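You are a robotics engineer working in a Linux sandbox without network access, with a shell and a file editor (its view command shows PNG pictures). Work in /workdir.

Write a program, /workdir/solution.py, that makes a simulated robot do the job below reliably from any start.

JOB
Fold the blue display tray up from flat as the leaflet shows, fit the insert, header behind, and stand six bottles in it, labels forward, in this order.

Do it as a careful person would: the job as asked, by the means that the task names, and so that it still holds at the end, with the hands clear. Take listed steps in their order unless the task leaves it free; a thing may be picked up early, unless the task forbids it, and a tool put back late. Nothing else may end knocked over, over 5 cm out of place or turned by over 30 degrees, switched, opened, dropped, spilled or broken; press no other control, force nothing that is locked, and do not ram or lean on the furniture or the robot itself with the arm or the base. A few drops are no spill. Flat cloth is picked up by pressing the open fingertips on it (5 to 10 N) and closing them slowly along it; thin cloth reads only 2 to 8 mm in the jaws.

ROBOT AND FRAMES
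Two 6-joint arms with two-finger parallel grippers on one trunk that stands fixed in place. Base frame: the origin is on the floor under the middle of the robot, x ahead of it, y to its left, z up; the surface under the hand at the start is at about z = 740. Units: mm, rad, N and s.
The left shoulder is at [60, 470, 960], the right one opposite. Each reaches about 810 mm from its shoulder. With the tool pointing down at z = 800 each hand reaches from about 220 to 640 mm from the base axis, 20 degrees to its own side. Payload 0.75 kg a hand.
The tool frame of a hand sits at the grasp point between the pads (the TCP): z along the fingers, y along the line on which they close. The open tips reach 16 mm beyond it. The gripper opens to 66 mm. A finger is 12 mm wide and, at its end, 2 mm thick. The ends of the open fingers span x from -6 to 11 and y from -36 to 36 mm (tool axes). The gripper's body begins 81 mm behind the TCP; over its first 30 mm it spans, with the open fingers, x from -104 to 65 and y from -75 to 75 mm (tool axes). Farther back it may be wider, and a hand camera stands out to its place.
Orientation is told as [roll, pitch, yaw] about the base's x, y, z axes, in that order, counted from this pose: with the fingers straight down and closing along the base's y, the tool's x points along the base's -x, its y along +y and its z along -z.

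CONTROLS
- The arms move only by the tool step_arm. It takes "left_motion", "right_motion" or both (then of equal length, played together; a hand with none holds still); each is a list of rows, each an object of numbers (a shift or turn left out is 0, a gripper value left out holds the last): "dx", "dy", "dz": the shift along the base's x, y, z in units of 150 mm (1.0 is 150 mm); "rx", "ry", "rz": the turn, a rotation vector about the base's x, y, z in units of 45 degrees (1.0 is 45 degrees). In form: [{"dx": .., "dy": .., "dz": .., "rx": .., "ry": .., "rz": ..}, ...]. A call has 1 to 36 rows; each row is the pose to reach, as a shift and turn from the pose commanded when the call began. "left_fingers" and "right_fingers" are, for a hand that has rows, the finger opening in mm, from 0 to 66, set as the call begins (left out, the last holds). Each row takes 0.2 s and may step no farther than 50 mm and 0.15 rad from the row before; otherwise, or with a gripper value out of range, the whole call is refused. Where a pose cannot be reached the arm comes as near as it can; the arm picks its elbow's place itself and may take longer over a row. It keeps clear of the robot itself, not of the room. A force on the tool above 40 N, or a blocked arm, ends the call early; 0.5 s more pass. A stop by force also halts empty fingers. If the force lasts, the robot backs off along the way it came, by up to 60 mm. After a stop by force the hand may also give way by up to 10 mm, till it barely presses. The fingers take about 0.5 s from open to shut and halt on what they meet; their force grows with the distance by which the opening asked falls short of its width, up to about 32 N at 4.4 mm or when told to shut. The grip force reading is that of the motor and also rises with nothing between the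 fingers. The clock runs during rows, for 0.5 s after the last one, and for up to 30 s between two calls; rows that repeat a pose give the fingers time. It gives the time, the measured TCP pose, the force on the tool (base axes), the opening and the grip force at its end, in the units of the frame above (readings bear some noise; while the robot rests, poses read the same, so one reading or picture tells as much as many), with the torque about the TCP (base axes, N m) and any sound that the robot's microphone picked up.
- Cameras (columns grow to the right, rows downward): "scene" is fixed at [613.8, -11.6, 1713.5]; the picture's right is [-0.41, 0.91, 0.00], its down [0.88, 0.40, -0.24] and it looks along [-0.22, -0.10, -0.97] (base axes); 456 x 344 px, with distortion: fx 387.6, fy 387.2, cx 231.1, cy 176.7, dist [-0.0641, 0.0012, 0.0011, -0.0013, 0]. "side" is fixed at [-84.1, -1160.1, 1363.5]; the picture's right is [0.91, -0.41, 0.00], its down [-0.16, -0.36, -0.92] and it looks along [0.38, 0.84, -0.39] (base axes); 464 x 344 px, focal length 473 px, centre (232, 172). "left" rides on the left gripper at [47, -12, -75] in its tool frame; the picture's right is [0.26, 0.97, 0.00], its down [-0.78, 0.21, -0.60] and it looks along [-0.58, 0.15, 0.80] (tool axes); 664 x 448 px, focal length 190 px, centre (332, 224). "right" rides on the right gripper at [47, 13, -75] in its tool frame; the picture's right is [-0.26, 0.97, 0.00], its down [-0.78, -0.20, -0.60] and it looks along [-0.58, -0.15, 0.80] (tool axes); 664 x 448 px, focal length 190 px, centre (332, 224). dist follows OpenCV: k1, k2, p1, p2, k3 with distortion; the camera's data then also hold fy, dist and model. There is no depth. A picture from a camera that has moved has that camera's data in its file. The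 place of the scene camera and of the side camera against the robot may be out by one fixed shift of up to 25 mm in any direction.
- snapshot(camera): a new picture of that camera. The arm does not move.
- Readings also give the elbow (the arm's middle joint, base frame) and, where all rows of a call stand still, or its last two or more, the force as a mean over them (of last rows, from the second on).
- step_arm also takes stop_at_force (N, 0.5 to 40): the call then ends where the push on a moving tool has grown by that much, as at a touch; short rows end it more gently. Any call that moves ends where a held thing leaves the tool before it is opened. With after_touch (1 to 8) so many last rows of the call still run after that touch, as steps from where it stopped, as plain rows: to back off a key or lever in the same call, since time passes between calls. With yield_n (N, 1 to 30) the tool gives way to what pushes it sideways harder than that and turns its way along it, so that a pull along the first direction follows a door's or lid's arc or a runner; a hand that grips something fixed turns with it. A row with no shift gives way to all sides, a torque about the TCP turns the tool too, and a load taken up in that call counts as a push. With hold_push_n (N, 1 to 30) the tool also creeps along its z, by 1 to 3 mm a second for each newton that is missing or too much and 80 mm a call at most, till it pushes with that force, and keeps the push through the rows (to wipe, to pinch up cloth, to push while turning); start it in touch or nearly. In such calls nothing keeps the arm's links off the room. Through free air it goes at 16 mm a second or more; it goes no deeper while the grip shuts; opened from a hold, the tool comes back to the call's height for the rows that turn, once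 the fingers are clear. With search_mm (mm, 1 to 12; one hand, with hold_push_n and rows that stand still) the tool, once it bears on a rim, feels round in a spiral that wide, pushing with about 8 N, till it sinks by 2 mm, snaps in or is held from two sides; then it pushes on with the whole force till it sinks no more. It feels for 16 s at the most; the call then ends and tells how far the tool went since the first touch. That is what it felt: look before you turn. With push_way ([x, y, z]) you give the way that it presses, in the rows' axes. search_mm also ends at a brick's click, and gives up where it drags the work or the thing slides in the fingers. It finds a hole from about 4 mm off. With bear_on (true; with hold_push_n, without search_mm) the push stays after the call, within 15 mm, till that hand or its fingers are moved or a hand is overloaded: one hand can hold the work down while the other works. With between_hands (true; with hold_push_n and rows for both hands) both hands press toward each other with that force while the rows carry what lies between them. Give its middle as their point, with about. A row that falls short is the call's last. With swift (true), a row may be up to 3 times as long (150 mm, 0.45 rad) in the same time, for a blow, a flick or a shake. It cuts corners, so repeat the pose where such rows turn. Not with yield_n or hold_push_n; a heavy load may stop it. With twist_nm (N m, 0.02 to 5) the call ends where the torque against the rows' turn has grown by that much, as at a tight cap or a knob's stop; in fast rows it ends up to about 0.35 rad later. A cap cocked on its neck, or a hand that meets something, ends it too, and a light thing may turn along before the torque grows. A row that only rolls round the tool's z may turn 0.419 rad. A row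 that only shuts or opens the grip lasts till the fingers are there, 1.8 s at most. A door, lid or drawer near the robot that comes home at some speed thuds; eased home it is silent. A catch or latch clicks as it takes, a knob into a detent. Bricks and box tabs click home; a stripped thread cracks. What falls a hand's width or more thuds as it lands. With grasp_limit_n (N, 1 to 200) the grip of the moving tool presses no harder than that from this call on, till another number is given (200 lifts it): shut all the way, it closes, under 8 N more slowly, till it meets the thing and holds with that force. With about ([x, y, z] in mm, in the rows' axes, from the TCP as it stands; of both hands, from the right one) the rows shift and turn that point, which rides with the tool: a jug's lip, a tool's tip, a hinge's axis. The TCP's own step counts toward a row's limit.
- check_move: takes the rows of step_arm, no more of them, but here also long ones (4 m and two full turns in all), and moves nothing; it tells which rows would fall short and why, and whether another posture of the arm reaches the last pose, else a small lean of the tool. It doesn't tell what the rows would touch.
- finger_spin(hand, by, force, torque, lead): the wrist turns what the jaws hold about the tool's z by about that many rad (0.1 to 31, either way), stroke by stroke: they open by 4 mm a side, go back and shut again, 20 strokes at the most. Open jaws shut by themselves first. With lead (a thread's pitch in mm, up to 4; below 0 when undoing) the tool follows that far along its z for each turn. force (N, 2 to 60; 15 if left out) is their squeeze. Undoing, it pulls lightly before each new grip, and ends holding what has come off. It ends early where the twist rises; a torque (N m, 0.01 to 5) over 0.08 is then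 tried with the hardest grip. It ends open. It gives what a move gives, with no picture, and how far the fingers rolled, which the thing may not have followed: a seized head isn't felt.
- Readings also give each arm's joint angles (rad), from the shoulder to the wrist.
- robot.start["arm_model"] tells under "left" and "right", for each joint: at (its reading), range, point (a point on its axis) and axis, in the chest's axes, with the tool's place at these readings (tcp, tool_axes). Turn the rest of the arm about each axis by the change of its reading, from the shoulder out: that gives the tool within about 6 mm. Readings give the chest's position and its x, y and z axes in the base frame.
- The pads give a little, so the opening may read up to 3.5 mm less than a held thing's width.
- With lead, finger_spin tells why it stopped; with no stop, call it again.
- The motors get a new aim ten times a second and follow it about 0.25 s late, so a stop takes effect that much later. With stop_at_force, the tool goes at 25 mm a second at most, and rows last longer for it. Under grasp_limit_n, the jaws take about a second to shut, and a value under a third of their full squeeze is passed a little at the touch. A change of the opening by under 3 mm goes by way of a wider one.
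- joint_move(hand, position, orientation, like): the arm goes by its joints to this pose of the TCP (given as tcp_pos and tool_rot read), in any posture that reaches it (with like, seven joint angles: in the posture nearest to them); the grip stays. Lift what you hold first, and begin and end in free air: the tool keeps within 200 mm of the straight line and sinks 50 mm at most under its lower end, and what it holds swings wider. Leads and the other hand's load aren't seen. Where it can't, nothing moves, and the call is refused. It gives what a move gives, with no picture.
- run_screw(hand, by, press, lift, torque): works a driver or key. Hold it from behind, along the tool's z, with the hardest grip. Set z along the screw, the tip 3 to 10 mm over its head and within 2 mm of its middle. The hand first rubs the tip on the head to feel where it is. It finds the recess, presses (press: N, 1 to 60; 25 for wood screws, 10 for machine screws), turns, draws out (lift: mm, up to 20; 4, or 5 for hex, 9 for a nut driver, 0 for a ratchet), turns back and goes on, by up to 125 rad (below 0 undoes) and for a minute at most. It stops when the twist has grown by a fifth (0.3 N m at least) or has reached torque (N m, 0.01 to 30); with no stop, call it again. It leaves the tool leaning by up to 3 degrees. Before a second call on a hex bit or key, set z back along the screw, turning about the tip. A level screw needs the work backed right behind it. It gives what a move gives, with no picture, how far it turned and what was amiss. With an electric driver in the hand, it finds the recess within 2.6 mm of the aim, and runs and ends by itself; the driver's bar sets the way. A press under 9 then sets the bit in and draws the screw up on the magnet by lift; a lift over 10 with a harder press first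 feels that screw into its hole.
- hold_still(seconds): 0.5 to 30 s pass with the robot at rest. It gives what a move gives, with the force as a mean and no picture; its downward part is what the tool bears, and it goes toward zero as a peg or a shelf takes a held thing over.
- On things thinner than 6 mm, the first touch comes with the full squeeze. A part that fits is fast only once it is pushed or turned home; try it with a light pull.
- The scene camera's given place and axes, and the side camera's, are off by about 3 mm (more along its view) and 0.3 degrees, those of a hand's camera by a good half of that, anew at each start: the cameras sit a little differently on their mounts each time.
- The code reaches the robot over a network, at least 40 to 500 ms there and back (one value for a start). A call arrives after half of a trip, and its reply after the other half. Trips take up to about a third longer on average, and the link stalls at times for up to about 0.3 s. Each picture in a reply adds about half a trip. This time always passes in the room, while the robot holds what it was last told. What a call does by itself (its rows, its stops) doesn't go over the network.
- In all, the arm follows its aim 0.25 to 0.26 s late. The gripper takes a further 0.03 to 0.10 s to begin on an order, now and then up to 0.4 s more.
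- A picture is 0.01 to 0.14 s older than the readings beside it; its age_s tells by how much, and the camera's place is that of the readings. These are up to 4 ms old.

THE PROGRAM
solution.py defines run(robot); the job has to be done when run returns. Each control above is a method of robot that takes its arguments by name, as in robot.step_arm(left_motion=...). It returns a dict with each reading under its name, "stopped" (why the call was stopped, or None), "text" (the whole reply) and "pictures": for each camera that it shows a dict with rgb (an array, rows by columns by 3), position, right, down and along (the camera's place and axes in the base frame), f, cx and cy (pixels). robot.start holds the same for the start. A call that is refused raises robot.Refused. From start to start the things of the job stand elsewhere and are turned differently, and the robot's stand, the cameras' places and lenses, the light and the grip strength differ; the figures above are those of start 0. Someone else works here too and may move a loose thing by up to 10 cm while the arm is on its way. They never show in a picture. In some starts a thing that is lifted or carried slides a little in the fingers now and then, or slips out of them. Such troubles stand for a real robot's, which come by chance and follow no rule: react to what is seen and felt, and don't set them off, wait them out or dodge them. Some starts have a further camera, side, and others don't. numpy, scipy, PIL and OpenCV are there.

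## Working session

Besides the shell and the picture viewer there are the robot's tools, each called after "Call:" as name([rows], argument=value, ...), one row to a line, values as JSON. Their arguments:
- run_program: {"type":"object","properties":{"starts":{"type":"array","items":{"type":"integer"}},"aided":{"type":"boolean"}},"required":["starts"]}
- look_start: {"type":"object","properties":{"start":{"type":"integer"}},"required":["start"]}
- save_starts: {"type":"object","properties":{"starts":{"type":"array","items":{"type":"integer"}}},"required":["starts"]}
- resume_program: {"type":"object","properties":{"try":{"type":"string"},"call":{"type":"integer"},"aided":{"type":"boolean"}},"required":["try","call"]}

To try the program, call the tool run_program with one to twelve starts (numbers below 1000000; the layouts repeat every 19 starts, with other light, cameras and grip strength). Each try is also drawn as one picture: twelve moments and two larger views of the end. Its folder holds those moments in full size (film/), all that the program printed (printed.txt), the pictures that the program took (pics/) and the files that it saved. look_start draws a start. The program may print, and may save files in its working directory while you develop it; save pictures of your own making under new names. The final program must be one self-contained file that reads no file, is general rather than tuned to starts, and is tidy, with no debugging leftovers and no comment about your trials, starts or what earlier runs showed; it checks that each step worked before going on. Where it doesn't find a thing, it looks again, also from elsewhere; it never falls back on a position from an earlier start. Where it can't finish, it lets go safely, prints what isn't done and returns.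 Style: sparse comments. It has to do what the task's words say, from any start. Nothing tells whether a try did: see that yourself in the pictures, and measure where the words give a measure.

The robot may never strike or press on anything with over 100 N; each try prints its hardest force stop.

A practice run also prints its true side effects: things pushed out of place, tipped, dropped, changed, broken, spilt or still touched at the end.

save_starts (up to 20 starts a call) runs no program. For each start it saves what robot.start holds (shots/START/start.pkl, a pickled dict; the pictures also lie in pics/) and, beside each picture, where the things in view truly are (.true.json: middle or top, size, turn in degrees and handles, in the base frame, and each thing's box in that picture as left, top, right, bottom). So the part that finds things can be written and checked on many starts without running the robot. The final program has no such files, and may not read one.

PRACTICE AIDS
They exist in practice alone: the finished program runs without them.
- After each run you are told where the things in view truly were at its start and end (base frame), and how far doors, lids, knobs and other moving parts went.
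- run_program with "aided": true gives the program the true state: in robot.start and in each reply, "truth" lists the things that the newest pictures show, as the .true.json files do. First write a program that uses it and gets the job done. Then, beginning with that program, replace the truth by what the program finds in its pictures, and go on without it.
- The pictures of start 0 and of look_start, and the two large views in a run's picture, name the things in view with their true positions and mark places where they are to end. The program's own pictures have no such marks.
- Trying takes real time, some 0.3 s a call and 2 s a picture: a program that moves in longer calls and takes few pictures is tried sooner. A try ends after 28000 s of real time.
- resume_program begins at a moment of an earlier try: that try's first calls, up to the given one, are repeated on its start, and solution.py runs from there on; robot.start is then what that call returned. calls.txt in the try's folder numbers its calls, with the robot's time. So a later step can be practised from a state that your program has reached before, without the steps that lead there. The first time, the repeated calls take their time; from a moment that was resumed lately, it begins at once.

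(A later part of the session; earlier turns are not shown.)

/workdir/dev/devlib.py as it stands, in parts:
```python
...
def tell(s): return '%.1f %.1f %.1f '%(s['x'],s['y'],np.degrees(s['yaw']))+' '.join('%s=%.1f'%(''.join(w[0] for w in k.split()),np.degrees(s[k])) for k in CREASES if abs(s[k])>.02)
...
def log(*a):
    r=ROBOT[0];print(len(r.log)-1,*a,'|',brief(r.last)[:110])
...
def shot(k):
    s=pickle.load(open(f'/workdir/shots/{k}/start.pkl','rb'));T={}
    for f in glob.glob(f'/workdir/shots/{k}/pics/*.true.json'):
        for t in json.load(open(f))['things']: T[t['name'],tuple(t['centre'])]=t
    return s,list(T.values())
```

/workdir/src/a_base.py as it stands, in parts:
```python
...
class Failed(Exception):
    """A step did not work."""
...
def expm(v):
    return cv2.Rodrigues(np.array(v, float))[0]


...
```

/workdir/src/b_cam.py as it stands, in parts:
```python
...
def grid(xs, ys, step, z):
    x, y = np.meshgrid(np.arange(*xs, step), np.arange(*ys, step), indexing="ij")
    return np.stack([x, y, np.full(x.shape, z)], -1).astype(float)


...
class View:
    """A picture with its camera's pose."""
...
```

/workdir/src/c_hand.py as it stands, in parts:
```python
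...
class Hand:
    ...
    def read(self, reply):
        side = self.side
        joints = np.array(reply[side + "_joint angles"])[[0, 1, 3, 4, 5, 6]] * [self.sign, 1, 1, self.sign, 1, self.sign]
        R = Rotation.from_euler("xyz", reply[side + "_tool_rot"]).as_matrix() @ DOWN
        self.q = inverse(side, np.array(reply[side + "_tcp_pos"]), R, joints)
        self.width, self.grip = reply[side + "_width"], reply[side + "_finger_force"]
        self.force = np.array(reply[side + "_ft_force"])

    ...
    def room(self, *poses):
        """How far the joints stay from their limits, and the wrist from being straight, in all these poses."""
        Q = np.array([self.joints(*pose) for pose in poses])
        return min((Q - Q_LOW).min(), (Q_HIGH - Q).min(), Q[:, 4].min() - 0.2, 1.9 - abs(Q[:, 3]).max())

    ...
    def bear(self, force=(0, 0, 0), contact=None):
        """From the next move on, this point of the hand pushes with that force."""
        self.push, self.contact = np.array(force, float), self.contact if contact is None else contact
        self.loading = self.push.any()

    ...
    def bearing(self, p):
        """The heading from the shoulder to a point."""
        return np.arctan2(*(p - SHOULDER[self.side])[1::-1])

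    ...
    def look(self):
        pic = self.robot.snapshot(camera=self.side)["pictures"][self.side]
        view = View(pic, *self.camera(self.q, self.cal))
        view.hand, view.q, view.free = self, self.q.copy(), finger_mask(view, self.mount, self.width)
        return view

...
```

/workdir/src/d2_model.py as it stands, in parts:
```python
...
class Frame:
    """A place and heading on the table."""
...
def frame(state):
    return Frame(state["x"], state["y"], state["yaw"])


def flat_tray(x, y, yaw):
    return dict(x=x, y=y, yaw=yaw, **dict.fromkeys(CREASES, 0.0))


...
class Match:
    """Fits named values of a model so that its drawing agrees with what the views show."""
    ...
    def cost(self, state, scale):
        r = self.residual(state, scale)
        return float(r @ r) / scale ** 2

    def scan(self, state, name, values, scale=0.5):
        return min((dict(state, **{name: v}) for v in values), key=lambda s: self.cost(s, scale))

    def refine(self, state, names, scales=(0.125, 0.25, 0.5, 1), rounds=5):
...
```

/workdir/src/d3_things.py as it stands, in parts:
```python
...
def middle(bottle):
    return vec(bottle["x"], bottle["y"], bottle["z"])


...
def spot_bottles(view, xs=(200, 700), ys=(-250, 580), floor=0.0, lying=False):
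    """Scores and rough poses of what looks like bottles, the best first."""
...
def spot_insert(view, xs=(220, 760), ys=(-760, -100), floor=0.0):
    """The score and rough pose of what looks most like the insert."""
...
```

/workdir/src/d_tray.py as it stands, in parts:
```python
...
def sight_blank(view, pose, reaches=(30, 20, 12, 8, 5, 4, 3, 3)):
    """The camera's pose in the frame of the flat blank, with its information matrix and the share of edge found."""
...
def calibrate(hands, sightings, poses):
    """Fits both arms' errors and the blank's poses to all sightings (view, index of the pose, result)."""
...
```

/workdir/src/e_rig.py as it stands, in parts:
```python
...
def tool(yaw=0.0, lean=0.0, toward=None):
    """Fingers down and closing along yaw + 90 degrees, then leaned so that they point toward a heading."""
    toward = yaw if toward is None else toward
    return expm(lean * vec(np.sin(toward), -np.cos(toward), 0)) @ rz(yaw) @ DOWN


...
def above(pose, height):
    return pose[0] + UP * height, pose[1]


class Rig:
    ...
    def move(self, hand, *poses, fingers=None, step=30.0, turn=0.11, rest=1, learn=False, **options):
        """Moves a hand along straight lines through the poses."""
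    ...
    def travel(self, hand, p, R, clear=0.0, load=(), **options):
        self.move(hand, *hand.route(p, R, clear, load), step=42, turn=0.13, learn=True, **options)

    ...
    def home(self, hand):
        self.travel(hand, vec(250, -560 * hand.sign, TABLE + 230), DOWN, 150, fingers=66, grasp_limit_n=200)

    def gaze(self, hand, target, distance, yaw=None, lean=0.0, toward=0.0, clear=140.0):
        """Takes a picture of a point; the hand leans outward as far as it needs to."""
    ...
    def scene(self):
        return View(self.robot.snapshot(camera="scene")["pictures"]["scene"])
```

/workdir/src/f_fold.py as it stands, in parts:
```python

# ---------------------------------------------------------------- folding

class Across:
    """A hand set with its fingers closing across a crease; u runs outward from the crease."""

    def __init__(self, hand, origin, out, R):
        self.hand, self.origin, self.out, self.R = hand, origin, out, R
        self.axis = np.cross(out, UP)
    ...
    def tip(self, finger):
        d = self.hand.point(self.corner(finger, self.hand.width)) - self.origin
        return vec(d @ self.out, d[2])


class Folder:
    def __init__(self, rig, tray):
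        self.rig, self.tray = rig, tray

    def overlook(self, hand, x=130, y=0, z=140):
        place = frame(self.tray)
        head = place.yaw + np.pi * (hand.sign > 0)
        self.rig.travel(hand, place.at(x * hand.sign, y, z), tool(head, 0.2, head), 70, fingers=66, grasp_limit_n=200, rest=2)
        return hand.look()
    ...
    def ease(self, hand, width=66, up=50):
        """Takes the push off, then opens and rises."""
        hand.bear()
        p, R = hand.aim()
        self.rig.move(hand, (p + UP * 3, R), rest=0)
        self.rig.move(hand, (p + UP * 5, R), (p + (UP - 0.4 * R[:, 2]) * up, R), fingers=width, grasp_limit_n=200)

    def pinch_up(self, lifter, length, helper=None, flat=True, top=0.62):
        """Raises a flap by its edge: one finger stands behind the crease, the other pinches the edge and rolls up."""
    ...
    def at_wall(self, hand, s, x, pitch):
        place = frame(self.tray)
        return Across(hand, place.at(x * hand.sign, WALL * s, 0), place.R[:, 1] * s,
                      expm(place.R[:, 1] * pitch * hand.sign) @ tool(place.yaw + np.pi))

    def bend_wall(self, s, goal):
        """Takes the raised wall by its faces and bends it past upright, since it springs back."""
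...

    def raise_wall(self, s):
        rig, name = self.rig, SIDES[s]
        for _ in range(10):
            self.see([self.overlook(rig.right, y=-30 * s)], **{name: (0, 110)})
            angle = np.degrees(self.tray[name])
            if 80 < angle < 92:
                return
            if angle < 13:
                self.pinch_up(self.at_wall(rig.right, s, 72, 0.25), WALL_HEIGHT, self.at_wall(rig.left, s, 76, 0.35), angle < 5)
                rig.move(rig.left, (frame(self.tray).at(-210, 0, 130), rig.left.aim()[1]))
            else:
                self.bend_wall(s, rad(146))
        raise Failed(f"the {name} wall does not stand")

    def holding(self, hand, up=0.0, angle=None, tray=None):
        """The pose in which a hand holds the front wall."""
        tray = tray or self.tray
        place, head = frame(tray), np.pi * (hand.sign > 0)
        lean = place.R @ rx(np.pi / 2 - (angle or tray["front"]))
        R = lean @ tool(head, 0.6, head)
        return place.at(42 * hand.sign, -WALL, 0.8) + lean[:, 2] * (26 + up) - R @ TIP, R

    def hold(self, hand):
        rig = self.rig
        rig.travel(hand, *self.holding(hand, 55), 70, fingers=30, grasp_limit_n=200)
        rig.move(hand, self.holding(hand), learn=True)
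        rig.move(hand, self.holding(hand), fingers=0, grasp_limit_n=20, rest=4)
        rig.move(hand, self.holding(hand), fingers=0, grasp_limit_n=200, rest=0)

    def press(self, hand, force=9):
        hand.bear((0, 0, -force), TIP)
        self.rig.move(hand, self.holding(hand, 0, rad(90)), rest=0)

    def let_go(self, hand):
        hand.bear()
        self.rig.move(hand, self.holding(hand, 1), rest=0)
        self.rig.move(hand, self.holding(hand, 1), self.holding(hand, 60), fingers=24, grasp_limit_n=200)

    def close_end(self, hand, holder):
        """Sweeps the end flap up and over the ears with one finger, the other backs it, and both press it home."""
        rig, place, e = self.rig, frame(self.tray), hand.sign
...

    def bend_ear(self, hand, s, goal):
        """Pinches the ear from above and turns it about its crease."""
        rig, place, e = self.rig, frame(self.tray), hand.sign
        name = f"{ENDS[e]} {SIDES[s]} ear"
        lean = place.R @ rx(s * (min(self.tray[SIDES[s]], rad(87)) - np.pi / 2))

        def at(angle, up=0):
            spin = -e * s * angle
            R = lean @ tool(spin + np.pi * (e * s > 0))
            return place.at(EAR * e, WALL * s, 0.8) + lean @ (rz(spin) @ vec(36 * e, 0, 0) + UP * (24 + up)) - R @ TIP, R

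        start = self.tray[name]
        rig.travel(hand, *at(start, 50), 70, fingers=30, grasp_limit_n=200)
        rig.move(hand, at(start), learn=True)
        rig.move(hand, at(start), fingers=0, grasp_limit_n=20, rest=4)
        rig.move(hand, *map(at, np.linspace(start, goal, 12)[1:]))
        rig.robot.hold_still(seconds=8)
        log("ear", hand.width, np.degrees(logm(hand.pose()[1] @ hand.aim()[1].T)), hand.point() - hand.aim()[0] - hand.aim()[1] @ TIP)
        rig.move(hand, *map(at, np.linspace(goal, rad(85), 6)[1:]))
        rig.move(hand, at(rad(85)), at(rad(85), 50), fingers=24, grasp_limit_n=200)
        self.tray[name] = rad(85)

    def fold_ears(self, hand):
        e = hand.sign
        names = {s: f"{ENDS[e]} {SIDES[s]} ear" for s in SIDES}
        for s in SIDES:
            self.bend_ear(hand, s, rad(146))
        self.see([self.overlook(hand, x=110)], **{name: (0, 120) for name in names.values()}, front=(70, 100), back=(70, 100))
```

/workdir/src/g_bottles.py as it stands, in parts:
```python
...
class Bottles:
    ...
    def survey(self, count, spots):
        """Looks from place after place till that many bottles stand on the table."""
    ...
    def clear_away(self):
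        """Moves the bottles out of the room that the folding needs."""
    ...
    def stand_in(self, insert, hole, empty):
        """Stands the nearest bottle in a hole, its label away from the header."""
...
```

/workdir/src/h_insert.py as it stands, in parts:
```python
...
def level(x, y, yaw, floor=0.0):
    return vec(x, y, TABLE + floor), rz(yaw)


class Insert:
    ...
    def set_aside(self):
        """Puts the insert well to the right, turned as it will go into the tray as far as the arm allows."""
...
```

```bash
cd /workdir; cat dev/devlib.py; cat o sheet dry; sed -n 1,85p dev/fold2.py; cat solution.py
```

```text
import pickle,glob,sys,os,contextlib,traceback,time
exec(''.join(open(f).read() for f in sorted(glob.glob('/workdir/src/*.py'))))
np.set_printoptions(suppress=True,precision=1,linewidth=170)
class Rec:
    def __init__(s,robot):
        s.robot=robot;s.start=robot.start;s.Refused=robot.Refused;s.log=[('start',{},robot.start,None)];s.tag=None;s.last=robot.start
    def __getattr__(s,name):
        f=getattr(s.robot,name)
        def g(**kw):
            r=f(**kw); s.log.append((name,kw,r,s.tag));s.last=r
            if name!='snapshot':
                ex=[l for l in r['text'].split('\n') if l and not l.startswith(('left_','right_','time','chest','left joints','right joints','stops so far'))]
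                if ex or r['stopped']: print('   !!',len(s.log)-1,(r['stopped'] or '')[:80],[e[:150] for e in ex if not e.startswith('stopped')])
                if 'out of reach' in r['text']: raise RuntimeError('reach')
            return r
        return g
    def save(s): pickle.dump(s.log,open('log.pkl','wb'))
def truth(r,name): return [t for t in r['truth'] if t['name']==name]
def angles(r):
    return ' '.join('%s=%.0f'%(''.join(w[0] for w in t['name'].split()[3:]),t['now']) for t in r['truth'] if 'now' in t)
def tray_truth(r):
    t=truth(r,'blue display tray')[0];yaw=t['yaw']-180 if t['yaw']>0 else t['yaw']
    return vec(*t['centre'][:2],rad(yaw))
def dev_run(robot,main):
    robot=Rec(robot)
    try:
        with contextlib.redirect_stdout(open('out.txt','w',buffering=1)):
            try: main(robot)
            except Exception: print(traceback.format_exc())
    finally: robot.save()
def dev_cal(rig,key):
    f=f'/workdir/dev/cal{key}.pkl';L,R=rig.hands
    if os.path.exists(f):
        L.cal,R.cal,pose=pickle.load(open(f,'rb'));return pose
    pose=tray_truth(rig.robot.start);c=vec(*pose[:2],TABLE);S=[]
    for h,views in ((R,[((-30,-20,150),0,0,0),((-10,-40,110),.9,.5,.8),((0,-50,110),-.5,.5,.3),((-20,-60,90),1.6,.6,1.6),((10,0,120),.2,.4,2.4)]),
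                    (L,[((-50,170,200),-.8,.5,-1.),((-40,120,160),-.3,.8,-1.2),((-30,60,130),-1.4,.8,-.9),((-20,30,110),-.9,.9,-1.),((-60,150,190),-2,.5,-1.4)])):
        home=h.pose()
        for d,yaw,lean,tw in views:
            if not h.reaches(c+d,tool(yaw,lean,tw)): print('unreach',d);continue
            rig.move(h,(c+d,tool(yaw,lean,tw)),rest=2,learn=True);v=h.look();s=sight_blank(v,pose)
            if s is None or s[3]<.6: print('bad view',s and s[3]);continue
            S.append((v,0,s));(pose,),res=calibrate(rig.hands,S,[pose]);print(h.side,round(s[3],2),pose,np.degrees(pose[2]),np.abs(res).max(1),h.shift)
        rig.move(h,(vec(330,-330*h.sign,1000),DOWN))
    pickle.dump((L.cal,R.cal,pose),open(f,'wb'));return pose
class Fr:
    def __init__(s,pose): s.R=rz(pose[2]);s.o=vec(*pose[:2],TABLE);s.yaw=pose[2]
    def w(s,*v): return s.o+s.R@vec(*v)
    def l(s,p): return s.R.T@(p-s.o)
def show(rig,cam,tag=""):
    r=rig.robot.snapshot(camera=cam);print("   pic",len(rig.robot.log)-1,tag,brief(r))
def show_(rig,cam,tag=""):
    r=rig.robot.snapshot(camera=cam);t=truth(r,'blue display tray')
    print('   pic',len(rig.robot.log)-1,tag,angles(r),t and (t[0]['centre'],t[0]['yaw'],t[0]['tilt']))

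def fingertip(s,w): return vec(4,s*w/2,16)
def rep(rig,F,h,tag=''):
    print(tag,'tips',F.l(h.point(fingertip(1,h.width))),F.l(h.point(fingertip(-1,h.width))),'w',h.width,h.grip,'F',F.R.T@h.force,brief(rig.reply))
def brief(r):
    t=truth(r,'blue display tray')
    return ' '.join('%s=%.0f'%(''.join(w[0] for w in t['name'].split()[3:]),t['now']) for t in r['truth'] if abs(t.get('now',0))>1.5)+(' @%d,%d,%d %d t%s'%(*t[0]['centre'],t[0]['yaw'],t[0]['tilt']) if t else '')
def sheet(path,ids=None,cam=None,scale=1,cols=3,crop=None):
    sys.path.insert(0,'/workdir/dev');from util import montage
    L=pickle.load(open(path+'/log.pkl','rb'));ims=[]
    for i,(n,kw,r,t) in enumerate(L):
        if n=='snapshot' and (ids is None or i in ids) and (cam is None or kw['camera']==cam):
            im=np.array(r['pictures'][kw['camera']]['rgb'])
            if crop: im=im[crop[1]:crop[3],crop[0]:crop[2]].copy()
            cv2.putText(im,str(i),(3,16),0,.55,(255,0,0),2);ims.append(im)
    montage(ims,cols,'/workdir/pics/sheet.png',scale)
def ang(r,name):
    t=truth(r,'blue display tray '+name)
    return t[0]['now'] if t else None
def refit(h,pose):
    v=h.look();s=sight_blank(v,pose)
    if s is None: return pose
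    M=v.R@s[1].T;yaw=np.arctan2(M[1,0],M[0,0])
    tip=h.point();local=s[0]+s[1]@v.R.T@(tip-v.p)
    print('   seen',len(h.robot.log)-1,round(s[3],2),'tip z %.2f read %.2f'%(local[2],tip[2]-TABLE),brief(h.robot.last))
    return vec(*(tip-rz(yaw)@local)[:2],yaw)
def keep(rig,name,**more):
    st={h.side:{k:v for k,v in h.__dict__.items() if k!='robot'} for h in rig.hands}
    pickle.dump((st,more),open(f'/workdir/dev/state_{name}.pkl','wb'));print('## state',name,'after call',len(rig.robot.log)-1)
def restore(robot,name):
    st,more=pickle.load(open(f'/workdir/dev/state_{name}.pkl','rb'))
    rig=Rig.__new__(Rig);rig.robot=robot;rig.reply=robot.start;rig.hands=[]
    for side in ('left','right'):
        h=Hand.__new__(Hand);h.__dict__.update(st[side]);h.robot=robot;h.loading=False;h.read(robot.start);rig.hands.append(h)
    rig.left,rig.right=rig.hands
    return rig,more
def hand_boxes(w):
    B=[((-24,-77,-100),(24,77,-77)),((-120,-26,-142),(-40,26,-97)),((25,-25,-93),(66,25,-72)),((-42,-35,-200),(35,35,-100))]
    for s in (1,-1):
        for z0,z1,x0,x1,t in ((4,16,-4,11,7),(-10,4,-10,14,13),(-30,-10,-17,18,21),(-77,-30,-27,28,26)):
            y=sorted((s*w/2,s*(w/2+t)));B.append(((x0,y[0],z0),(x1,y[1],z1)))
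    return np.array(B,float)
def hand_gap(a,wa,b,wb):
    g=np.stack(np.meshgrid(*[np.linspace(0,1,5)]*3),-1).reshape(-1,3);best=1e9
    for (p,R),w,(p2,R2),w2 in ((a,wa,b,wb),(b,wb,a,wa)):
        B=hand_boxes(w);P=(B[:,None,0]+(B[:,None,1]-B[:,None,0])*g).reshape(-1,3);P=(P@R.T+p-p2)@R2;C=hand_boxes(w2)
        best=min(best,np.linalg.norm(np.maximum(np.maximum(C[:,None,0]-P,P-C[:,None,1]),0),axis=-1).min())
    return best
class Dry:
    Refused=Exception
    def __init__(s,run,call): 
        L=pickle.load(open(glob.glob(f'/workdir/runs/{run}*')[0]+'/log.pkl','rb'));s.start=s.last=L[call][2];s.log=[0];s.dry=True
    def snapshot(s,camera): return s.start
    def hold_still(s,**k): return s.start
def dry(main,run='029',call=0):
    global keep,show,log
    Folder.see=Hand.look=lambda *a,**k:None
    keep=show=log=lambda *a,**k:None;stat=dict(gap=1e9,wx=1e9,q=1e9,q4=1e9)
    def play(rig,goals,fingers=None,rest=1,**o):
        for h,w in (fingers or {}).items(): h.width=w
        for k in range(max(map(len,goals.values()))):
            for h,g in goals.items():
                h.q=h.goal=g[min(k,len(g)-1)];wr=chain(h.side,h.q)[1];m=min((h.q-Q_LOW).min(),(Q_HIGH-h.q).min())
                where=[(f.name,f.lineno) for f in traceback.extract_stack()[2:-1] if f.name!="move"]
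                if wr[0]<stat['wx']: stat['wx']=wr[0];stat['wxat']=(h.side,wr,where)
                if abs(h.q[4])<stat['q4']: stat['q4']=abs(h.q[4]);stat['q4at']=(h.side,where)
                if m<stat['q']: stat['q']=m;stat['qat']=(h.side,np.round(h.q,2).tolist(),where)
            d=hand_gap(rig.left.pose(),rig.left.width,rig.right.pose(),rig.right.width)
            if d<stat['gap']: stat['gap']=d;stat['gapat']=where
        return rig.reply
    Rig.play=play
    with contextlib.redirect_stdout(open('/dev/null','w')): main(Dry(run,call))
    for k in ('gap','wx','q','q4'): print(k,round(stat[k],2),stat[k+'at'])
KNOWN={}
def state(rig,*names):
    need={'blue display tray '+n for n in names}|{'blue display tray'}
    for cam in ('right','scene','left','side'):
        r=rig.robot.snapshot(camera=cam)
        for t in r['truth']:
            KNOWN[t['name']]=t;need.discard(t['name'])
        if not need: break
    r=dict(truth=list(KNOWN.values()));print('pic',len(rig.robot.log)-1,brief(r),need or '')
    return Fr(tray_truth(r)),[ang(r,n) for n in names]
def load_view(run,i,rig):
    L=pickle.load(open(glob.glob(f'/workdir/runs/{run}*')[0]+'/log.pkl','rb'));n,kw,r,_=L[i];cam=kw['camera'];pic=r['pictures'][cam]
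    if cam in('scene','side'): return View(pic),r
    h=getattr(rig,cam);h.read([x[2] for x in L[:i] if "left_joint angles" in x[2]][-1]);v=View(pic,*h.camera(h.q,h.cal));v.free=finger_mask(v,h.mount,h.width);v.hand=h;v.q=h.q;return v,r
def overlay(v,polys,weight=None):
    im=v.rgb.copy()
    if weight is not None: im[weight<.5]//=2
    m=(draw(v,polys,1)>.5).astype(np.uint8);im[(m-cv2.erode(m,np.ones((3,3),np.uint8)))>0]=(255,0,0);return im
def tell(s): return '%.1f %.1f %.1f '%(s['x'],s['y'],np.degrees(s['yaw']))+' '.join('%s=%.1f'%(''.join(w[0] for w in k.split()),np.degrees(s[k])) for k in CREASES if abs(s[k])>.02)
def save_sheet(ims,cols=2,scale=1):
    sys.path.insert(0,'/workdir/dev');from util import montage;montage(ims,cols,'/workdir/pics/sheet.png',scale)
def log(*a):
    r=ROBOT[0];print(len(r.log)-1,*a,'|',brief(r.last)[:110])
ROBOT=[None]
_dev_run=dev_run
def dev_run(robot,main):
    def m(r): ROBOT[0]=r;main(r)
    _dev_run(robot,m)
def rectify(v,o,ex,ey,xr,yr,k=4,grid=10):
    xs=np.arange(xr[0],xr[1],1/k);ys=np.arange(yr[1],yr[0],-1/k);X,Y=np.meshgrid(xs,ys)
    u=v.project(o+X[...,None]*ex+Y[...,None]*ey).astype(np.float32);im=cv2.remap(v.rgb,u[...,0],u[...,1],cv2.INTER_CUBIC)
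    if grid:
        for x in range(-300,300,grid):
            for y in range(-300,300,grid): cv2.circle(im,(int((x-xr[0])*k),int((yr[1]-y)*k)),1 if x%50 or y%50 else 3,(255,0,0),-1)
    return im
def rig_of(name,run='037',call=0): return restore(Dry(run,call),name)[0]
import json
def shot(k):
    s=pickle.load(open(f'/workdir/shots/{k}/start.pkl','rb'));T={}
    for f in glob.glob(f'/workdir/shots/{k}/pics/*.true.json'):
        for t in json.load(open(f))['things']: T[t['name'],tuple(t['centre'])]=t
    return s,list(T.values())
#!/bin/bash
for d in $(ls -d /workdir/runs/$(ls /workdir/runs | tail -1 | cut -c1-3)_*); do echo "== $d"; cut -c1-${W:-200} $d/out.txt; done
#!/usr/bin/env python3
exec(open('/workdir/dev/devlib.py').read())
import argparse
a=argparse.ArgumentParser();a.add_argument('ids',nargs='*',type=int);a.add_argument('-r');a.add_argument('-s',type=float,default=1);a.add_argument('-c',type=int,default=3);a.add_argument('-x');a.add_argument('-m');a=a.parse_args()
d=sorted(glob.glob('/workdir/runs/'+(a.r or '')+'*'))[-1]
sheet(d,a.ids or None,a.m,a.s,a.c,a.x and eval(a.x))
#!/usr/bin/env python3
import sys
exec(open('/workdir/solution.py').read());dry(main,*sys.argv[1:2])
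def corner(s,w,side): return vec(4+5.1*side,s*w/2,16.15)
class Hinge:
    def __init__(S,rig,H,o,n,base,name):
        S.rig,S.H,S.o,S.n,S.base,S.name=rig,H,o,n,base,name;S.t=np.cross(n,UP)
        S.s=-int(np.sign(base[:,1]@n));S.side=np.sign(-base[2,0]+1e-6)
    def inner(S,u,z,roll,w):
        R=expm(S.t*roll)@S.base
        return S.o+S.n*u+UP*z-R@corner(S.s,w,S.side),R
    def outer(S,u,z,roll,w):
        R=expm(S.t*roll)@S.base
        return S.o+S.n*u+UP*z-R@corner(-S.s,w,S.side),R
    def tips(S):
        P=[S.H.point(corner(k,S.H.width,S.side))-S.o for k in (S.s,-S.s)]
        return vec(P[0]@S.n,P[0][2],P[1]@S.n,P[1][2])
    def ang(S): return ang(S.rig.reply,S.name)
    def say(S,tag):
        print(tag,S.tips()[2:],'w',S.H.width,'F',vec(S.H.force@S.n,S.H.force[2]),brief(S.rig.reply))
def hold(rig,H,F,end,X=55,Y=0,w=60,force=20,lean=.6,high=90):
    R=tool(F.yaw if end>0 else F.yaw+np.pi,lean,F.yaw if end>0 else F.yaw+np.pi)
    c=corner(0,0,np.sign(-R[2,0]));at=lambda z,roll=0:(F.w(-X*end,Y,z)-expm(F.R[:,0]*roll)@R@c,expm(F.R[:,0]*roll)@R)
    rig.move(H,at(high),fingers=w,grasp_limit_n=200);rig.move(H,at(8),learn=True);rig.move(H,at(1.8),rest=0);H.bear((0,0,-force),c);roll=0
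    for k in range(3):
        rig.move(H,at(1.8,roll));P=[F.l(H.point(c+vec(0,s*w/2,0))) for s in (1,-1)];err=(P[0][2]-P[1][2])/(P[0][1]-P[1][1])
        if abs(err)<.004: break
        roll-=1.3*err;H.bear((0,0,-force),c)
    print('hold',k,P)
def unhold(rig,H,up=90):
    H.bear();p,R=H.aim();rig.move(H,(p+UP*8,R),(p+UP*up,R))
def wall_hinge(rig,H,F,sy,x,pitch):
    base=expm(np.cross(UP,F.R[:,0])*pitch*H.sign)@tool(F.yaw+np.pi)
    return Hinge(rig,H,F.w(x*H.sign,58.45*sy,0),F.R[:,1]*sy,base,'front wall' if sy<0 else 'back wall')
def span(a,L,r): return a*np.cos(r)+np.sqrt(L*L-(a*np.sin(r))**2)
def ease(rig,H,w,up=50):
    H.bear();p,R=H.aim();rig.move(H,(p+UP*3,R),rest=0);rig.move(H,(p+UP*5,R),(p+UP*up-R[:,2]*up*.4,R),fingers=w,grasp_limit_n=200)
def pinch_roll(rig,B,A=None,L=47.55,top=.62,flat=False):
    a=15
    def at(G,roll,w,z=1.8): return G.inner(-a,z+2.4*max(np.sin(roll),0),roll,w)
    def land(G,roll,force,s):
        p,R=at(G,roll,66);rig.move(G.H,(p-R[:,2]*70,R),fingers=66,grasp_limit_n=200);rig.move(G.H,at(G,roll,66,15),learn=True)
        rig.place(G.H,*at(G,roll,66,5));rig.move(G.H,at(G,roll,66),rest=0)
        G.H.bear((0,0,-force),corner(s*G.s,66,G.side));rig.move(G.H,at(G,roll,66),rest=0)
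    def catch(G):
        land(G,-.036,5,-1);G.say('down')
        rig.move(G.H,at(G,-.036,a+L),fingers=a+L-7,grasp_limit_n=9,rest=4);G.say('shut');w=max(G.H.width,a+L-3)
        G.H.bear((0,0,-15),corner(G.s,w,G.side));rig.move(G.H,at(G,-.026,w),fingers=a+L-10,rest=1);G.say('pressed')
        rig.move(G.H,at(G,.04,w),turn=.04,rest=0);G.say('up')
        return G.H.width>a+L-8
    if flat and A is None:
        ok=catch(B)
    else:
        land(B,0,19,1);ok=A is None or catch(A)
        if ok: rig.move(B.H,at(B,0,a+L),fingers=a+L-10,grasp_limit_n=10,rest=4);B.say('B shut')
        if A: ease(rig,A.H,66,12)
    if ok:
        wb=B.H.width
        rig.move(B.H,*[at(B,r,wb+span(a,L,r)-a-L) for r in np.linspace(.1,top,6)],turn=.11,fingers=wb-16,rest=5);B.say('top')
        rig.move(B.H,*[at(B,r,wb+span(a,L,r)-a-L) for r in np.linspace(top,.3,4)[1:]],turn=.11,fingers=min(B.H.width+2,66),rest=0)
    ease(rig,B.H,66);B.say('off')
    if A: ease(rig,A.H,66)
def about(S,roll,depth,u=0,z=0):
    R=expm(S.t*roll)@S.base
    return S.o+UP*(.8+z)+S.n*u+expm(S.t*roll)@UP*depth-R@corner(0,0,S.side),R
def hook_bend(G,th,L=47.55,lean=.5,top=.92):
    rig,H=G.rig,G.H;e=L*vec(np.cos(th),np.sin(th))
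    rig.move(H,G.outer(e[0]+10,60,-.2,40),fingers=40,learn=True)
    rig.move(H,G.outer(e[0]+6,4,-lean,40),learn=True)
    u=e[0]-(e[1]-4)*np.tan(lean)-1
    rig.move(H,G.outer(u,4,-lean,40),rest=0)
    rig.move(H,G.outer(u,4,-lean,22),fingers=22,rest=0)
    rig.move(H,G.outer(u,7,-lean,8),fingers=0,grasp_limit_n=20,rest=5);G.say('hooked')
    u=G.tips()[2]-22;d=33
    rig.move(H,*[about(G,r,d,u) for r in np.linspace(-lean,top,8)],turn=.09,grasp_limit_n=200,fingers=0,rest=20);G.say('bent')
    rig.move(H,*[about(G,r,d,u) for r in np.linspace(top,0,4)]);p,R=H.aim()
    rig.move(H,(p,R),fingers=40,rest=0);rig.move(H,(p+UP*50,R));G.say('rest')
def pin(rig,H,F,X,Y,force=22,lean=.75):
    head=F.yaw+(np.pi if H.sign>0 else 0);R=tool(head,lean,head)
    c=corner(0,0,np.sign(-R[2,0]));at=lambda z:(F.w(X,Y,z)-R@c,R)
    rig.move(H,*H.swing(*at(90)),fingers=0,grasp_limit_n=200);rig.move(H,at(8),learn=True);rig.move(H,at(1.8),rest=0);H.bear((0,0,-force),c);rig.move(H,at(1.8),rest=0)
def drag(rig,H,pose,goal):
    for k in range(4):
        F,G=Fr(pose),Fr(goal);R=lambda F:tool(F.yaw+np.pi/2);at=lambda F,z:(F.w(0,0,z)-R(F)@TIP,R(F))
        rig.move(H,*H.swing(*at(F,90)),fingers=66,learn=True);pose=refit(H,pose);F=Fr(pose)
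        if np.linalg.norm((pose-goal)*[1,1,200])<7 or k==3: return pose
        rig.move(H,at(F,8),learn=True);rig.move(H,at(F,1.8),rest=0);H.bear((0,0,-12),TIP);rig.move(H,at(F,1.8),rest=0)
        rig.move(H,at(G,1.8),step=10);got=H.point()-G.w(0,0,0);H.bear();p,Rn=H.pose();rig.move(H,(p+UP*10,Rn));pose=goal+[*got[:2],0]
exec(open('/workdir/dev/devlib.py').read())
def run(robot): dev_run(robot,main)
def gaze(hand,target,heading,tilt,dist,lean=None):
    lean=tilt-0.25 if lean is None else lean
    R=tool(heading,lean,heading);d=vec(np.sin(tilt)*np.cos(heading),np.sin(tilt)*np.sin(heading),-np.cos(tilt))
    return target-d*dist-R@hand.mount[0],R
def main(robot):
    rig,m=restore(robot,'e');L,R=rig.hands
    def go(h,*a,**k):
        p,Q=gaze(h,*a,**k)
        if h.room((p,Q))<0: print(a,h.joints(p,Q),file=sys.stderr);return
        rig.travel(h,p,Q,140,fingers=66,rest=2);h.look();print(len(robot.log)-1,h.side,p)
    b=vec(357,319,788)
    go(L,b,-1.5,1.3,130,lean=.9);go(L,b,-1.0,.5,200);go(L,vec(450,240,788),-.6,.3,330);go(L,vec(532,288,788),-1.5,1.,130,lean=.8)
    c=vec(516,-433,780)
    go(R,c,0,.25,260);go(R,c,0,.9,240,lean=.2);go(R,c,1.3,.9,240,lean=.6);go(R,c,-1.3,.9,240,lean=.6);go(R,c,1.5,1.35,200,lean=.9);go(R,c,-1.5,1.3,200,lean=.9)
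```

View /workdir/start0/pics/000_scene.png

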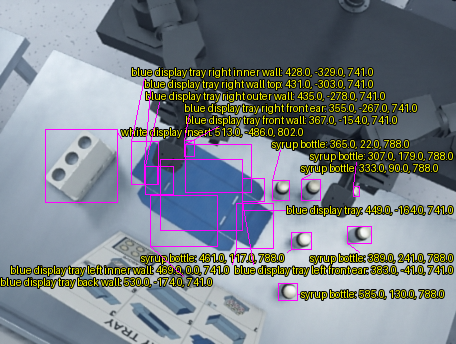

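```bash
cd /workdir; cp -r src dev/src_043; python3 - <<'E'
import re
s=open('src/f_fold.py').read()
a=s.index('class Folder:');b=s.index('    def ease(')
s=s[:a]+'''def spot_tray(view, tray):
    """The tray as far as it is folded, moved to where the view shows blue card, and the misfit."""
    match = Match([view], blue_card, tray_faces)
    X = grid((180, 760), (-560, 420), 6, TABLE)
    share = cv2.GaussianBlur(view.at(match.shown[0][0], X), (0, 0), 9)
    x, y, _ = X[np.unravel_index(share.argmax(), share.shape)]
    tries = [dict(tray, x=x + d * np.cos(yaw), y=y + d * np.sin(yaw), yaw=yaw) for yaw in np.arange(-3.0, 0, 0.2) for d in (-60, 0, 60)]
    tries = [match.refine(s, PLACE, (0.25, 0.5), 8) for s in sorted(tries, key=lambda s: match.cost(s, 0.25))[:3]]
    tray = match.refine(min(tries, key=match.misfit), PLACE, (1,))
    return dict(tray, yaw=tray["yaw"] % np.pi - np.pi), match.misfit(tray)


class Folder:
    def __init__(self, rig):
        self.rig, self.tray = rig, flat_tray(0.0, 0.0, 0.0)
        self.held = None

    def find(self, hand=None):
        """Finds the tray anew from high up."""
        tray, _ = spot_tray(self.rig.scene(), self.tray)
        for x, y in ((tray["x"], tray["y"]), (420, -130), (420, 30), (420, -290)):
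            looker = hand or self.rig.hands[y < 0]
            tray, misfit = spot_tray(self.rig.gaze(looker, vec(x, y, TABLE), 340), self.tray)
            log("find", tell(tray), "%.4f" % misfit)
            if misfit < 0.12:
                self.tray = tray
                return
        raise Failed("the tray was not found")

    def overlook(self, hand, x=130, y=0, z=140):
        place = frame(self.tray)
        head = place.yaw + np.pi * (hand.sign > 0)
        pose = place.at(x * hand.sign, y, z), tool(head, 0.2, head)
        if hand.room(pose) < 0.03:
            return self.rig.gaze(hand, place.origin, 250)
        self.rig.travel(hand, *pose, 120, fingers=66, grasp_limit_n=200, rest=2)
        return hand.look()

    def fit(self, view, ranges):
        """Fits the tray's place and these creases, each searched over a range of degrees; tells whether that worked."""
        match, fits = Match([view], blue_card, tray_faces), []
        for dx, dy, spin in ((0, 0, 0), (0, 40, 0), (0, -40, 0), (40, 0, 0.2), (-40, 0, -0.2)):
            s = dict(self.tray, x=self.tray["x"] + dx, y=self.tray["y"] + dy, yaw=self.tray["yaw"] + spin)
            s = match.refine(s, PLACE, (0.125, 0.25), 8)
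            for _ in range(2):
                for name, (low, high) in ranges.items():
                    s = match.scan(s, name, rad(np.arange(low, high + 1, 2.5)))
                s = match.refine(s, PLACE + list(ranges), (0.5,))
            s = match.refine(s, PLACE + list(ranges), (1,))
            fits.append((match.misfit(s), s))
            if fits[-1][0] < 0.006:
                break
        misfit, s = min(fits, key=lambda fit: fit[0])
        log("see", tell(s), "%.4f" % misfit)
        if misfit < 0.02:
            self.tray = s
        return misfit < 0.02

    def see(self, hand, ranges, **spot):
        if not self.fit(self.overlook(hand, **spot), ranges):
            if self.held is None:
                self.find()
            if not self.fit(self.overlook(hand, **spot), ranges):
                raise Failed("the tray does not look as expected")

    def off(self, station):
        """How far the tray is from a station, its turn counted in."""
        return np.linalg.norm([self.tray["x"] - station[0], self.tray["y"] - station[1], 200 * (self.tray["yaw"] - SQUARE)])

    def drag(self, station):
        """Slides the tray over the table with the open fingertips on its floor."""
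        rig, start, goal = self.rig, frame(self.tray), Frame(*station, SQUARE)
        hand = rig.hands[start.origin[1] < 0]
        out = hand.bearing(start.origin)

        def at(place, z):
            R = tool(place.yaw + np.pi / 2, lean, out) @ DOWN @ DOWN
            R = tool(place.yaw + np.pi * (hand.sign > 0), lean)
            return place.at(30 * hand.sign, 0, z) - R @ vec(9.1, 0, 16.15), R

        lean = next((a for a in (0.1, 0.3, 0.5) for lean in [a] if True), 0.1)
        for lean in (0.1, 0.3, 0.5, 0.7):
            if hand.room(at(start, 0), at(start, 70), at(goal, 0), at(goal, 70)) > 0.04:
                break
        rig.travel(hand, *at(start, 70), 130, fingers=66, grasp_limit_n=200)
        rig.move(hand, at(start, 9), learn=True)
        rig.move(hand, at(start, 1.8), rest=0)
        hand.bear((0, 0, -14), TIP)
        rig.move(hand, at(start, 1.8), rest=0)
        rig.move(hand, at(goal, 1.8), step=10, turn=0.05)
        hand.bear()
        rig.move(hand, at(goal, 6), at(goal, 70))
        self.tray.update(x=station[0], y=station[1], yaw=SQUARE)

'''+s[b:]
s=s.replace("            R = tool(place.yaw + np.pi / 2, lean, out) @ DOWN @ DOWN\n","").replace("        lean = next((a for a in (0.1, 0.3, 0.5) for lean in [a] if True), 0.1)\n","").replace("        out = hand.bearing(start.origin)\n","")
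s=s.replace('''- folding

''','''- folding

PLACE, SQUARE = ["x", "y", "yaw"], -np.pi / 2
WALL_STATION, EAR_STATION, LAST_STATION = (375.0, -85.0), (380.0, -30.0), (350.0, 35.0)


''',1)
a=s.index('    def raise_wall(');b=s.index('    def bend_ear(')
s=s[:a]+'''    def raise_wall(self, s):
        rig, name = self.rig, SIDES[s]
        for _ in range(12):
            self.see(rig.right, {name: (0, 110)}, y=-30 * s)
            angle = np.degrees(self.tray[name])
            if 78 < angle < 94:
                return
            if self.off(WALL_STATION) > 45:
                self.drag(WALL_STATION)
            elif angle < 13:
                self.pinch_up(self.at_wall(rig.right, s, 72, 0.25), WALL_HEIGHT, self.at_wall(rig.left, s, 76, 0.35), angle < 5)
                rig.move(rig.left, (frame(self.tray).at(-210, 0, 130), rig.left.aim()[1]))
            else:
                self.bend_wall(s, rad(146))
        raise Failed(f"the {name} wall does not stand")

    def holding(self, hand, up=0.0):
        """The pose in which a hand holds the front wall."""
        place, head = frame(self.held), np.pi * (hand.sign > 0)
        lean = place.R @ rx(np.pi / 2 - self.held["front"])
        R = lean @ tool(head, 0.6, head)
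        return place.at(42 * hand.sign, -WALL, 0.8) + lean[:, 2] * (26 + up) - R @ TIP, R

    def hold(self, hand, station):
        """Takes the tray by its front wall and slides it to a station."""
        rig = self.rig
        self.see(hand, {name: (70, 100) for name in SIDES.values()})
        if self.off(station) > 110:
            self.drag(station)
            self.see(hand, {})
        self.held = dict(self.tray)
        rig.travel(hand, *self.holding(hand, 55), 70, fingers=30, grasp_limit_n=200)
        rig.move(hand, self.holding(hand), learn=True)
        rig.move(hand, self.holding(hand), fingers=0, grasp_limit_n=20, rest=4)
        rig.move(hand, self.holding(hand), fingers=0, grasp_limit_n=200, rest=0)
        log("hold", hand.width)
        for state in (self.held, self.tray):
            state.update(x=station[0], y=station[1], yaw=SQUARE, front=rad(88))
        rig.move(hand, self.holding(hand), step=12, turn=0.05)
        self.press(hand, 5)

    def press(self, hand, force):
        hand.bear((0, 0, -force), TIP)
        self.rig.move(hand, self.holding(hand), rest=0)

    def let_go(self, hand):
        hand.bear()
        self.rig.move(hand, self.holding(hand, 1), rest=0)
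        self.rig.move(hand, self.holding(hand, 1), fingers=24, grasp_limit_n=200, rest=0)
        self.rig.move(hand, self.holding(hand, 60), above(self.holding(hand, 60), 50))
        self.held = None

'''+s[b:s.index('    def fold_ears(')]+'''    def fold_ears(self, hand):
        names = {s: f"{ENDS[hand.sign]} {SIDES[s]} ear" for s in SIDES}
        for _ in range(4):
            self.see(hand, {"back": (70, 100), **dict.fromkeys(names.values(), (0, 120))}, x=110)
            open_ears = [s for s in SIDES if self.tray[names[s]] < rad(66)]
            if not open_ears:
                return
            for s in open_ears:
                self.bend_ear(hand, s, rad(146))
        raise Failed("an ear does not stay folded")

    def close_end(self, hand, holder):
        """Sweeps the end flap up and over the ears with one finger; the other backs it, and both press it home."""
        rig, place, e = self.rig, frame(self.tray), hand.sign
        out = place.R[:, 0] * e
        a = Across(hand, place.at(0, -4, 0), out, expm(out * 0.1 * e) @ tool(place.yaw + np.pi / 2))

        def inner(u, z, width):
            return a.pose(1, u, z, -0.75, width)

        def outer(u, z, width, lean=0.0):
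            return a.pose(-1, u, z, -lean, width)

        rig.travel(hand, *inner(205, 60, 0), 70, fingers=0, grasp_limit_n=200)
        rig.move(hand, inner(205, 12, 0), learn=True)
        rig.place(hand, *inner(203, 4, 0))
        holder.bear()
        p, R = self.holding(holder, 10)
        rig.move(holder, (p, expm(place.R[:, 1] * -0.05 * e) @ R))
        rig.move(hand, inner(180, 4, 0), step=10, rest=0)
        rig.move(hand, inner(176, 14, 0), rest=0)
        self.press(holder, 9)
        rig.move(hand, inner(168, 32, 0), inner(154, 50, 0), step=10, rest=0)
        rig.move(hand, inner(132, 66, 50), fingers=50)
        rig.move(hand, inner(110, 75, 50), inner(88, 77, 50), step=10)
        rig.move(hand, inner(70, 72, 50), outer(94, 28, 50, 0.75), step=10)
        clicks = rig.clicks
        for u, z, width, lean in ((92.5, 27, 42, 0.5), (92.5, 24, 36, 0.2), (92.5, 18, 26, 0), (92, 7, 20, 0)):
            rig.move(hand, outer(u, z, width, lean), fingers=width, turn=0.07)
        for _ in range(3):
            rig.move(hand, outer(92, 7, 7), fingers=0, grasp_limit_n=200, rest=4)
            for force in (20, 12, 7):
                rig.move(hand, outer(92, 7, 7), fingers=0, grasp_limit_n=force, rest=3)
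            rig.move(hand, outer(92, 2, 7), rest=3)
            log("pressed home", rig.clicks - clicks, a.tip(-1), hand.width)
            if rig.clicks - clicks >= 2:
                break
        rig.move(hand, outer(92, 2, 7), fingers=12, grasp_limit_n=200)
        rig.move(hand, outer(92, 2, 7), outer(92, 62, 7), fingers=24)
        self.tray.update({f"{ENDS[e]} {name}": np.pi / 2 for name in ("outer", "top", "inner")})
        self.see(hand, {f"{ENDS[e]} outer": (60, 100)})
        if rig.clicks - clicks < 2:
            raise Failed(f"the {ENDS[e]} end did not click home")
'''
open('src/f_fold.py','w').write(s)
E
cat > src/i_job.py <<'E'


# ---------------------------------------------------------------- the job

class Job:
    def __init__(self, robot):
        self.rig = Rig(robot)
        self.folder, self.bottles, self.insert = Folder(self.rig), Bottles(self.rig), Insert(self.rig)
        self.sightings, self.blanks = [], []

    def sight(self, hand, distance, clear, *turns):
        """Looks at the flat blank with the hand turned in several ways, and fits the arm's errors to what it sees."""
        folder, good = self.folder, 0
        for yaw, lean, toward in turns:
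            view = self.rig.gaze(hand, frame(folder.tray).origin, distance, yaw, lean, toward, clear)
            tray, _ = spot_tray(view, folder.tray)
            pose = vec(*[tray[name] for name in PLACE])
            seen = sight_blank(view, pose)
            log("sight", hand.side, pose, seen and "%.2f" % seen[3])
            if seen is None or seen[3] < 0.5:
                continue
            good += 1
            self.sightings.append((view, len(self.blanks) - 1, seen))
            self.blanks, errors = calibrate(self.rig.hands, self.sightings, self.blanks)
            if abs(errors).max() > 6:
                self.sightings[-1] = view, len(self.blanks), seen
                self.blanks, errors = calibrate(self.rig.hands, self.sightings, self.blanks + [pose])
            folder.tray.update(zip(PLACE, self.blanks[-1]))
            log("cal", len(self.blanks), tell(folder.tray), abs(errors).max(1))
        if good < 2:
            raise Failed("the blank's outline was not seen well")

    def new_blank(self):
        self.blanks.append(vec(*[self.folder.tray[name] for name in PLACE]))

    def learn_arms(self):
        for hand in self.rig.hands:
            self.rig.home(hand)
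        self.folder.tray, misfit = spot_tray(self.rig.scene(), self.folder.tray)
        if misfit > 0.12:
            self.folder.find()
        self.new_blank()
        for hand in self.rig.hands[::-1]:
            out = hand.bearing(frame(self.folder.tray).origin)
            self.sight(hand, 300, 140, (out, 0, 0), (out + 0.9, 0.2, out + 1.2), (out - 0.9, 0.2, out - 1.2))
            self.rig.home(hand)

    def clear_bottles(self):
        spots = [middle(bottle) for score, bottle in spot_bottles(self.rig.scene())[:6]]
        self.bottles.survey(6, [np.median(spots, 0)[:2]] if spots else [])
        self.bottles.clear_away()
        self.rig.home(self.rig.left)

    def find_insert(self):
        self.rig.home(self.rig.right)
        score, pose = spot_insert(self.rig.scene())
        self.insert.find(pose[0] if pose else vec(480, -480))

    def clear_insert(self):
        self.find_insert()
        p, R = self.insert.pose
        if any(x < 600 and y > -315 for x, y, _ in SLAB @ R.T + p):
            self.insert.set_aside()

    def square_blank(self):
        folder, rig = self.folder, self.rig
        for _ in range(6):
            folder.see(rig.right, {}, x=60, z=190)
            if folder.off(WALL_STATION) < 12:
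                break
            folder.drag(WALL_STATION)
        else:
            raise Failed("the blank does not slide")
        self.new_blank()
        half = np.pi / 2
        self.sight(rig.right, 200, 60, (0, 0.5, half), (-0.5, 0.1, 0), (half, 0.3, half))
        rig.home(rig.right)
        self.sight(rig.left, 200, 60, (-half, 0.3, -half), (0, 0.5, -half), (half, 0.35, -half))
        rig.travel(rig.left, frame(folder.tray).at(-260, 0, 140), rig.left.aim()[1], 100)

    def right_ears(self):
        folder, rig = self.folder, self.rig
        self.aside(rig.right)
        folder.hold(rig.left, EAR_STATION)
        folder.fold_ears(rig.right)
        folder.let_go(rig.left)

    def aside(self, hand):
        self.rig.travel(hand, vec(330, -300 * hand.sign, TABLE + 190), hand.aim()[1] if False else DOWN, 150)

    def end(self, hand, holder, station):
        folder = self.folder
        self.aside(hand)
        folder.hold(holder, station)
        folder.fold_ears(hand)
        folder.close_end(hand, holder)
        folder.let_go(holder)

    def fit_insert(self):
        rig, folder = self.rig, self.folder
        rig.home(rig.left)
        folder.see(rig.right, {}, x=60)
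        goal = level(*[folder.tray[name] for name in PLACE], CARD)
        self.find_insert()
        self.insert.fit(goal)
        rig.home(rig.right)

    def fill(self):
        pose = self.insert.find(self.insert.pose[0], self.rig.left, CARD)
        self.bottles.survey(6, [(400, 440), (530, 440)])
        empty = [0, 3, 1, 4, 2, 5]
        while empty:
            pose = self.bottles.stand_in(pose, empty[0], empty)
            empty.pop(0)
        self.rig.home(self.rig.left)

    def steps(self):
        rig, folder = self.rig, self.folder
        return [("finding the blank", self.learn_arms),
                ("making room", self.clear_bottles),
                ("making room", self.clear_insert),
                ("squaring the blank", self.square_blank),
                ("the back wall", lambda: folder.raise_wall(1)),
                ("the front wall", lambda: folder.raise_wall(-1)),
                ("the right ears", self.right_ears),
                ("the left end", lambda: self.end(rig.left, rig.right, EAR_STATION)),
                ("the right end", lambda: self.end(rig.right, rig.left, LAST_STATION)),
                ("the insert", self.fit_insert),
                ("the bottles", self.fill)]
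E
sed -i 's/hand.aim()\[1\] if False else DOWN/DOWN/' src/i_job.py
cat > dev/an20.py <<'E'
exec(open('/workdir/dev/devlib.py').read())
for k in range(19):
    s,T=shot(k);v=View(s['pictures']['scene']);t0=time.time()
    tr,m=spot_tray(v,flat_tray(0,0,0));t=[t for t in T if t['name']=='blue display tray'][0]
    print(k,tell(tr),'%.3f'%m,t['centre'][:2],t['yaw'],'%.1fs'%(time.time()-t0))
E
python3 dev/an20.py
```

```text
0 464.7 -166.4 -96.5  0.020 [449.0, -164.0] -97.0 0.4s
1 456.2 -111.5 -139.2  0.005 [447.0, -122.0] -140.0 0.6s
2 363.1 -250.6 -88.2  0.072 [374.0, -244.0] -88.0 0.5s
3 477.6 -76.2 -87.4  0.006 [487.0, -71.0] -87.0 0.5s
4 433.7 -114.5 -83.5  0.004 [424.0, -107.0] -84.0 0.5s
5 427.4 -66.3 -63.4  0.332 [429.0, -68.0] 117.0 0.5s
6 402.0 -130.4 -121.9  0.008 [395.0, -131.0] -122.0 0.5s
7 359.0 -84.3 -106.7  0.005 [372.0, -79.0] -107.0 0.4s
8 431.6 -106.0 -92.5  0.336 [431.0, -119.0] -96.0 0.4s
9 464.2 -148.3 -79.9  0.009 [464.0, -137.0] 100.0 0.4s
10 433.1 -106.6 -109.8  0.406 [438.0, -109.0] -111.0 0.5s
11 460.5 -78.9 -106.2  0.008 [449.0, -71.0] 74.0 0.4s
12 454.0 -166.9 -126.0  0.006 [460.0, -162.0] -126.0 0.4s
13 414.2 -120.5 -56.5  0.014 [417.0, -132.0] 124.0 0.4s
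14 435.1 -45.1 -114.5  0.119 [439.0, -56.0] -115.0 0.6s
15 450.6 -175.8 -80.5  0.004 [452.0, -167.0] -81.0 0.6s
16 375.4 -84.7 -63.2  0.009 [386.0, -89.0] -63.0 0.4s
17 399.5 -132.5 -53.0  0.007 [403.0, -126.0] 127.0 0.4s
18 449.1 -76.7 -119.5  0.083 [463.0, -83.0] -119.0 0.5s
```

```bash
cd /workdir; cat > dev/t2.py <<'E'
exec(open('/workdir/dev/devlib.py').read())
for k in (3,5,9,11,13,17):
    s,T=shot(k);print(k,[(t['name'][17:],t['centre'][:2],t.get('yaw'),t.get('size')) for t in T if t['name'] in('blue display tray','blue display tray front wall','blue display tray back wall')])
E
python3 dev/t2.py; ls pics | head -50; ls runs | tail -5
```

```text
3 [('', [487.0, -71.0], -87.0, [181.0, 117.0, 2.0]), (' front wall', [404.0, -74.0], None, None)]
5 [('', [429.0, -68.0], 117.0, [181.0, 117.0, 2.0]), (' back wall', [355.0, -104.0], None, None), (' front wall', [502.0, -31.0], None, None)]
9 [('', [464.0, -137.0], 100.0, [181.0, 117.0, 2.0]), (' back wall', [383.0, -152.0], None, None), (' front wall', [545.0, -123.0], None, None)]
11 [('', [449.0, -71.0], 74.0, [181.0, 117.0, 2.0]), (' back wall', [370.0, -48.0], None, None), (' front wall', [528.0, -94.0], None, None)]
13 [('', [417.0, -132.0], 124.0, [181.0, 117.0, 2.0]), (' back wall', [349.0, -178.0], None, None), (' front wall', [486.0, -86.0], None, None)]
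17 [('', [403.0, -126.0], 127.0, [181.0, 117.0, 2.0]), (' back wall', [337.0, -175.0], None, None), (' front wall', [469.0, -76.0], None, None)]
a.png
all_left.png
all_right.png
all_scene.png
all_side.png
sheet.png
039_start3
040_start3
041_start3
042_start3
043_start3
```

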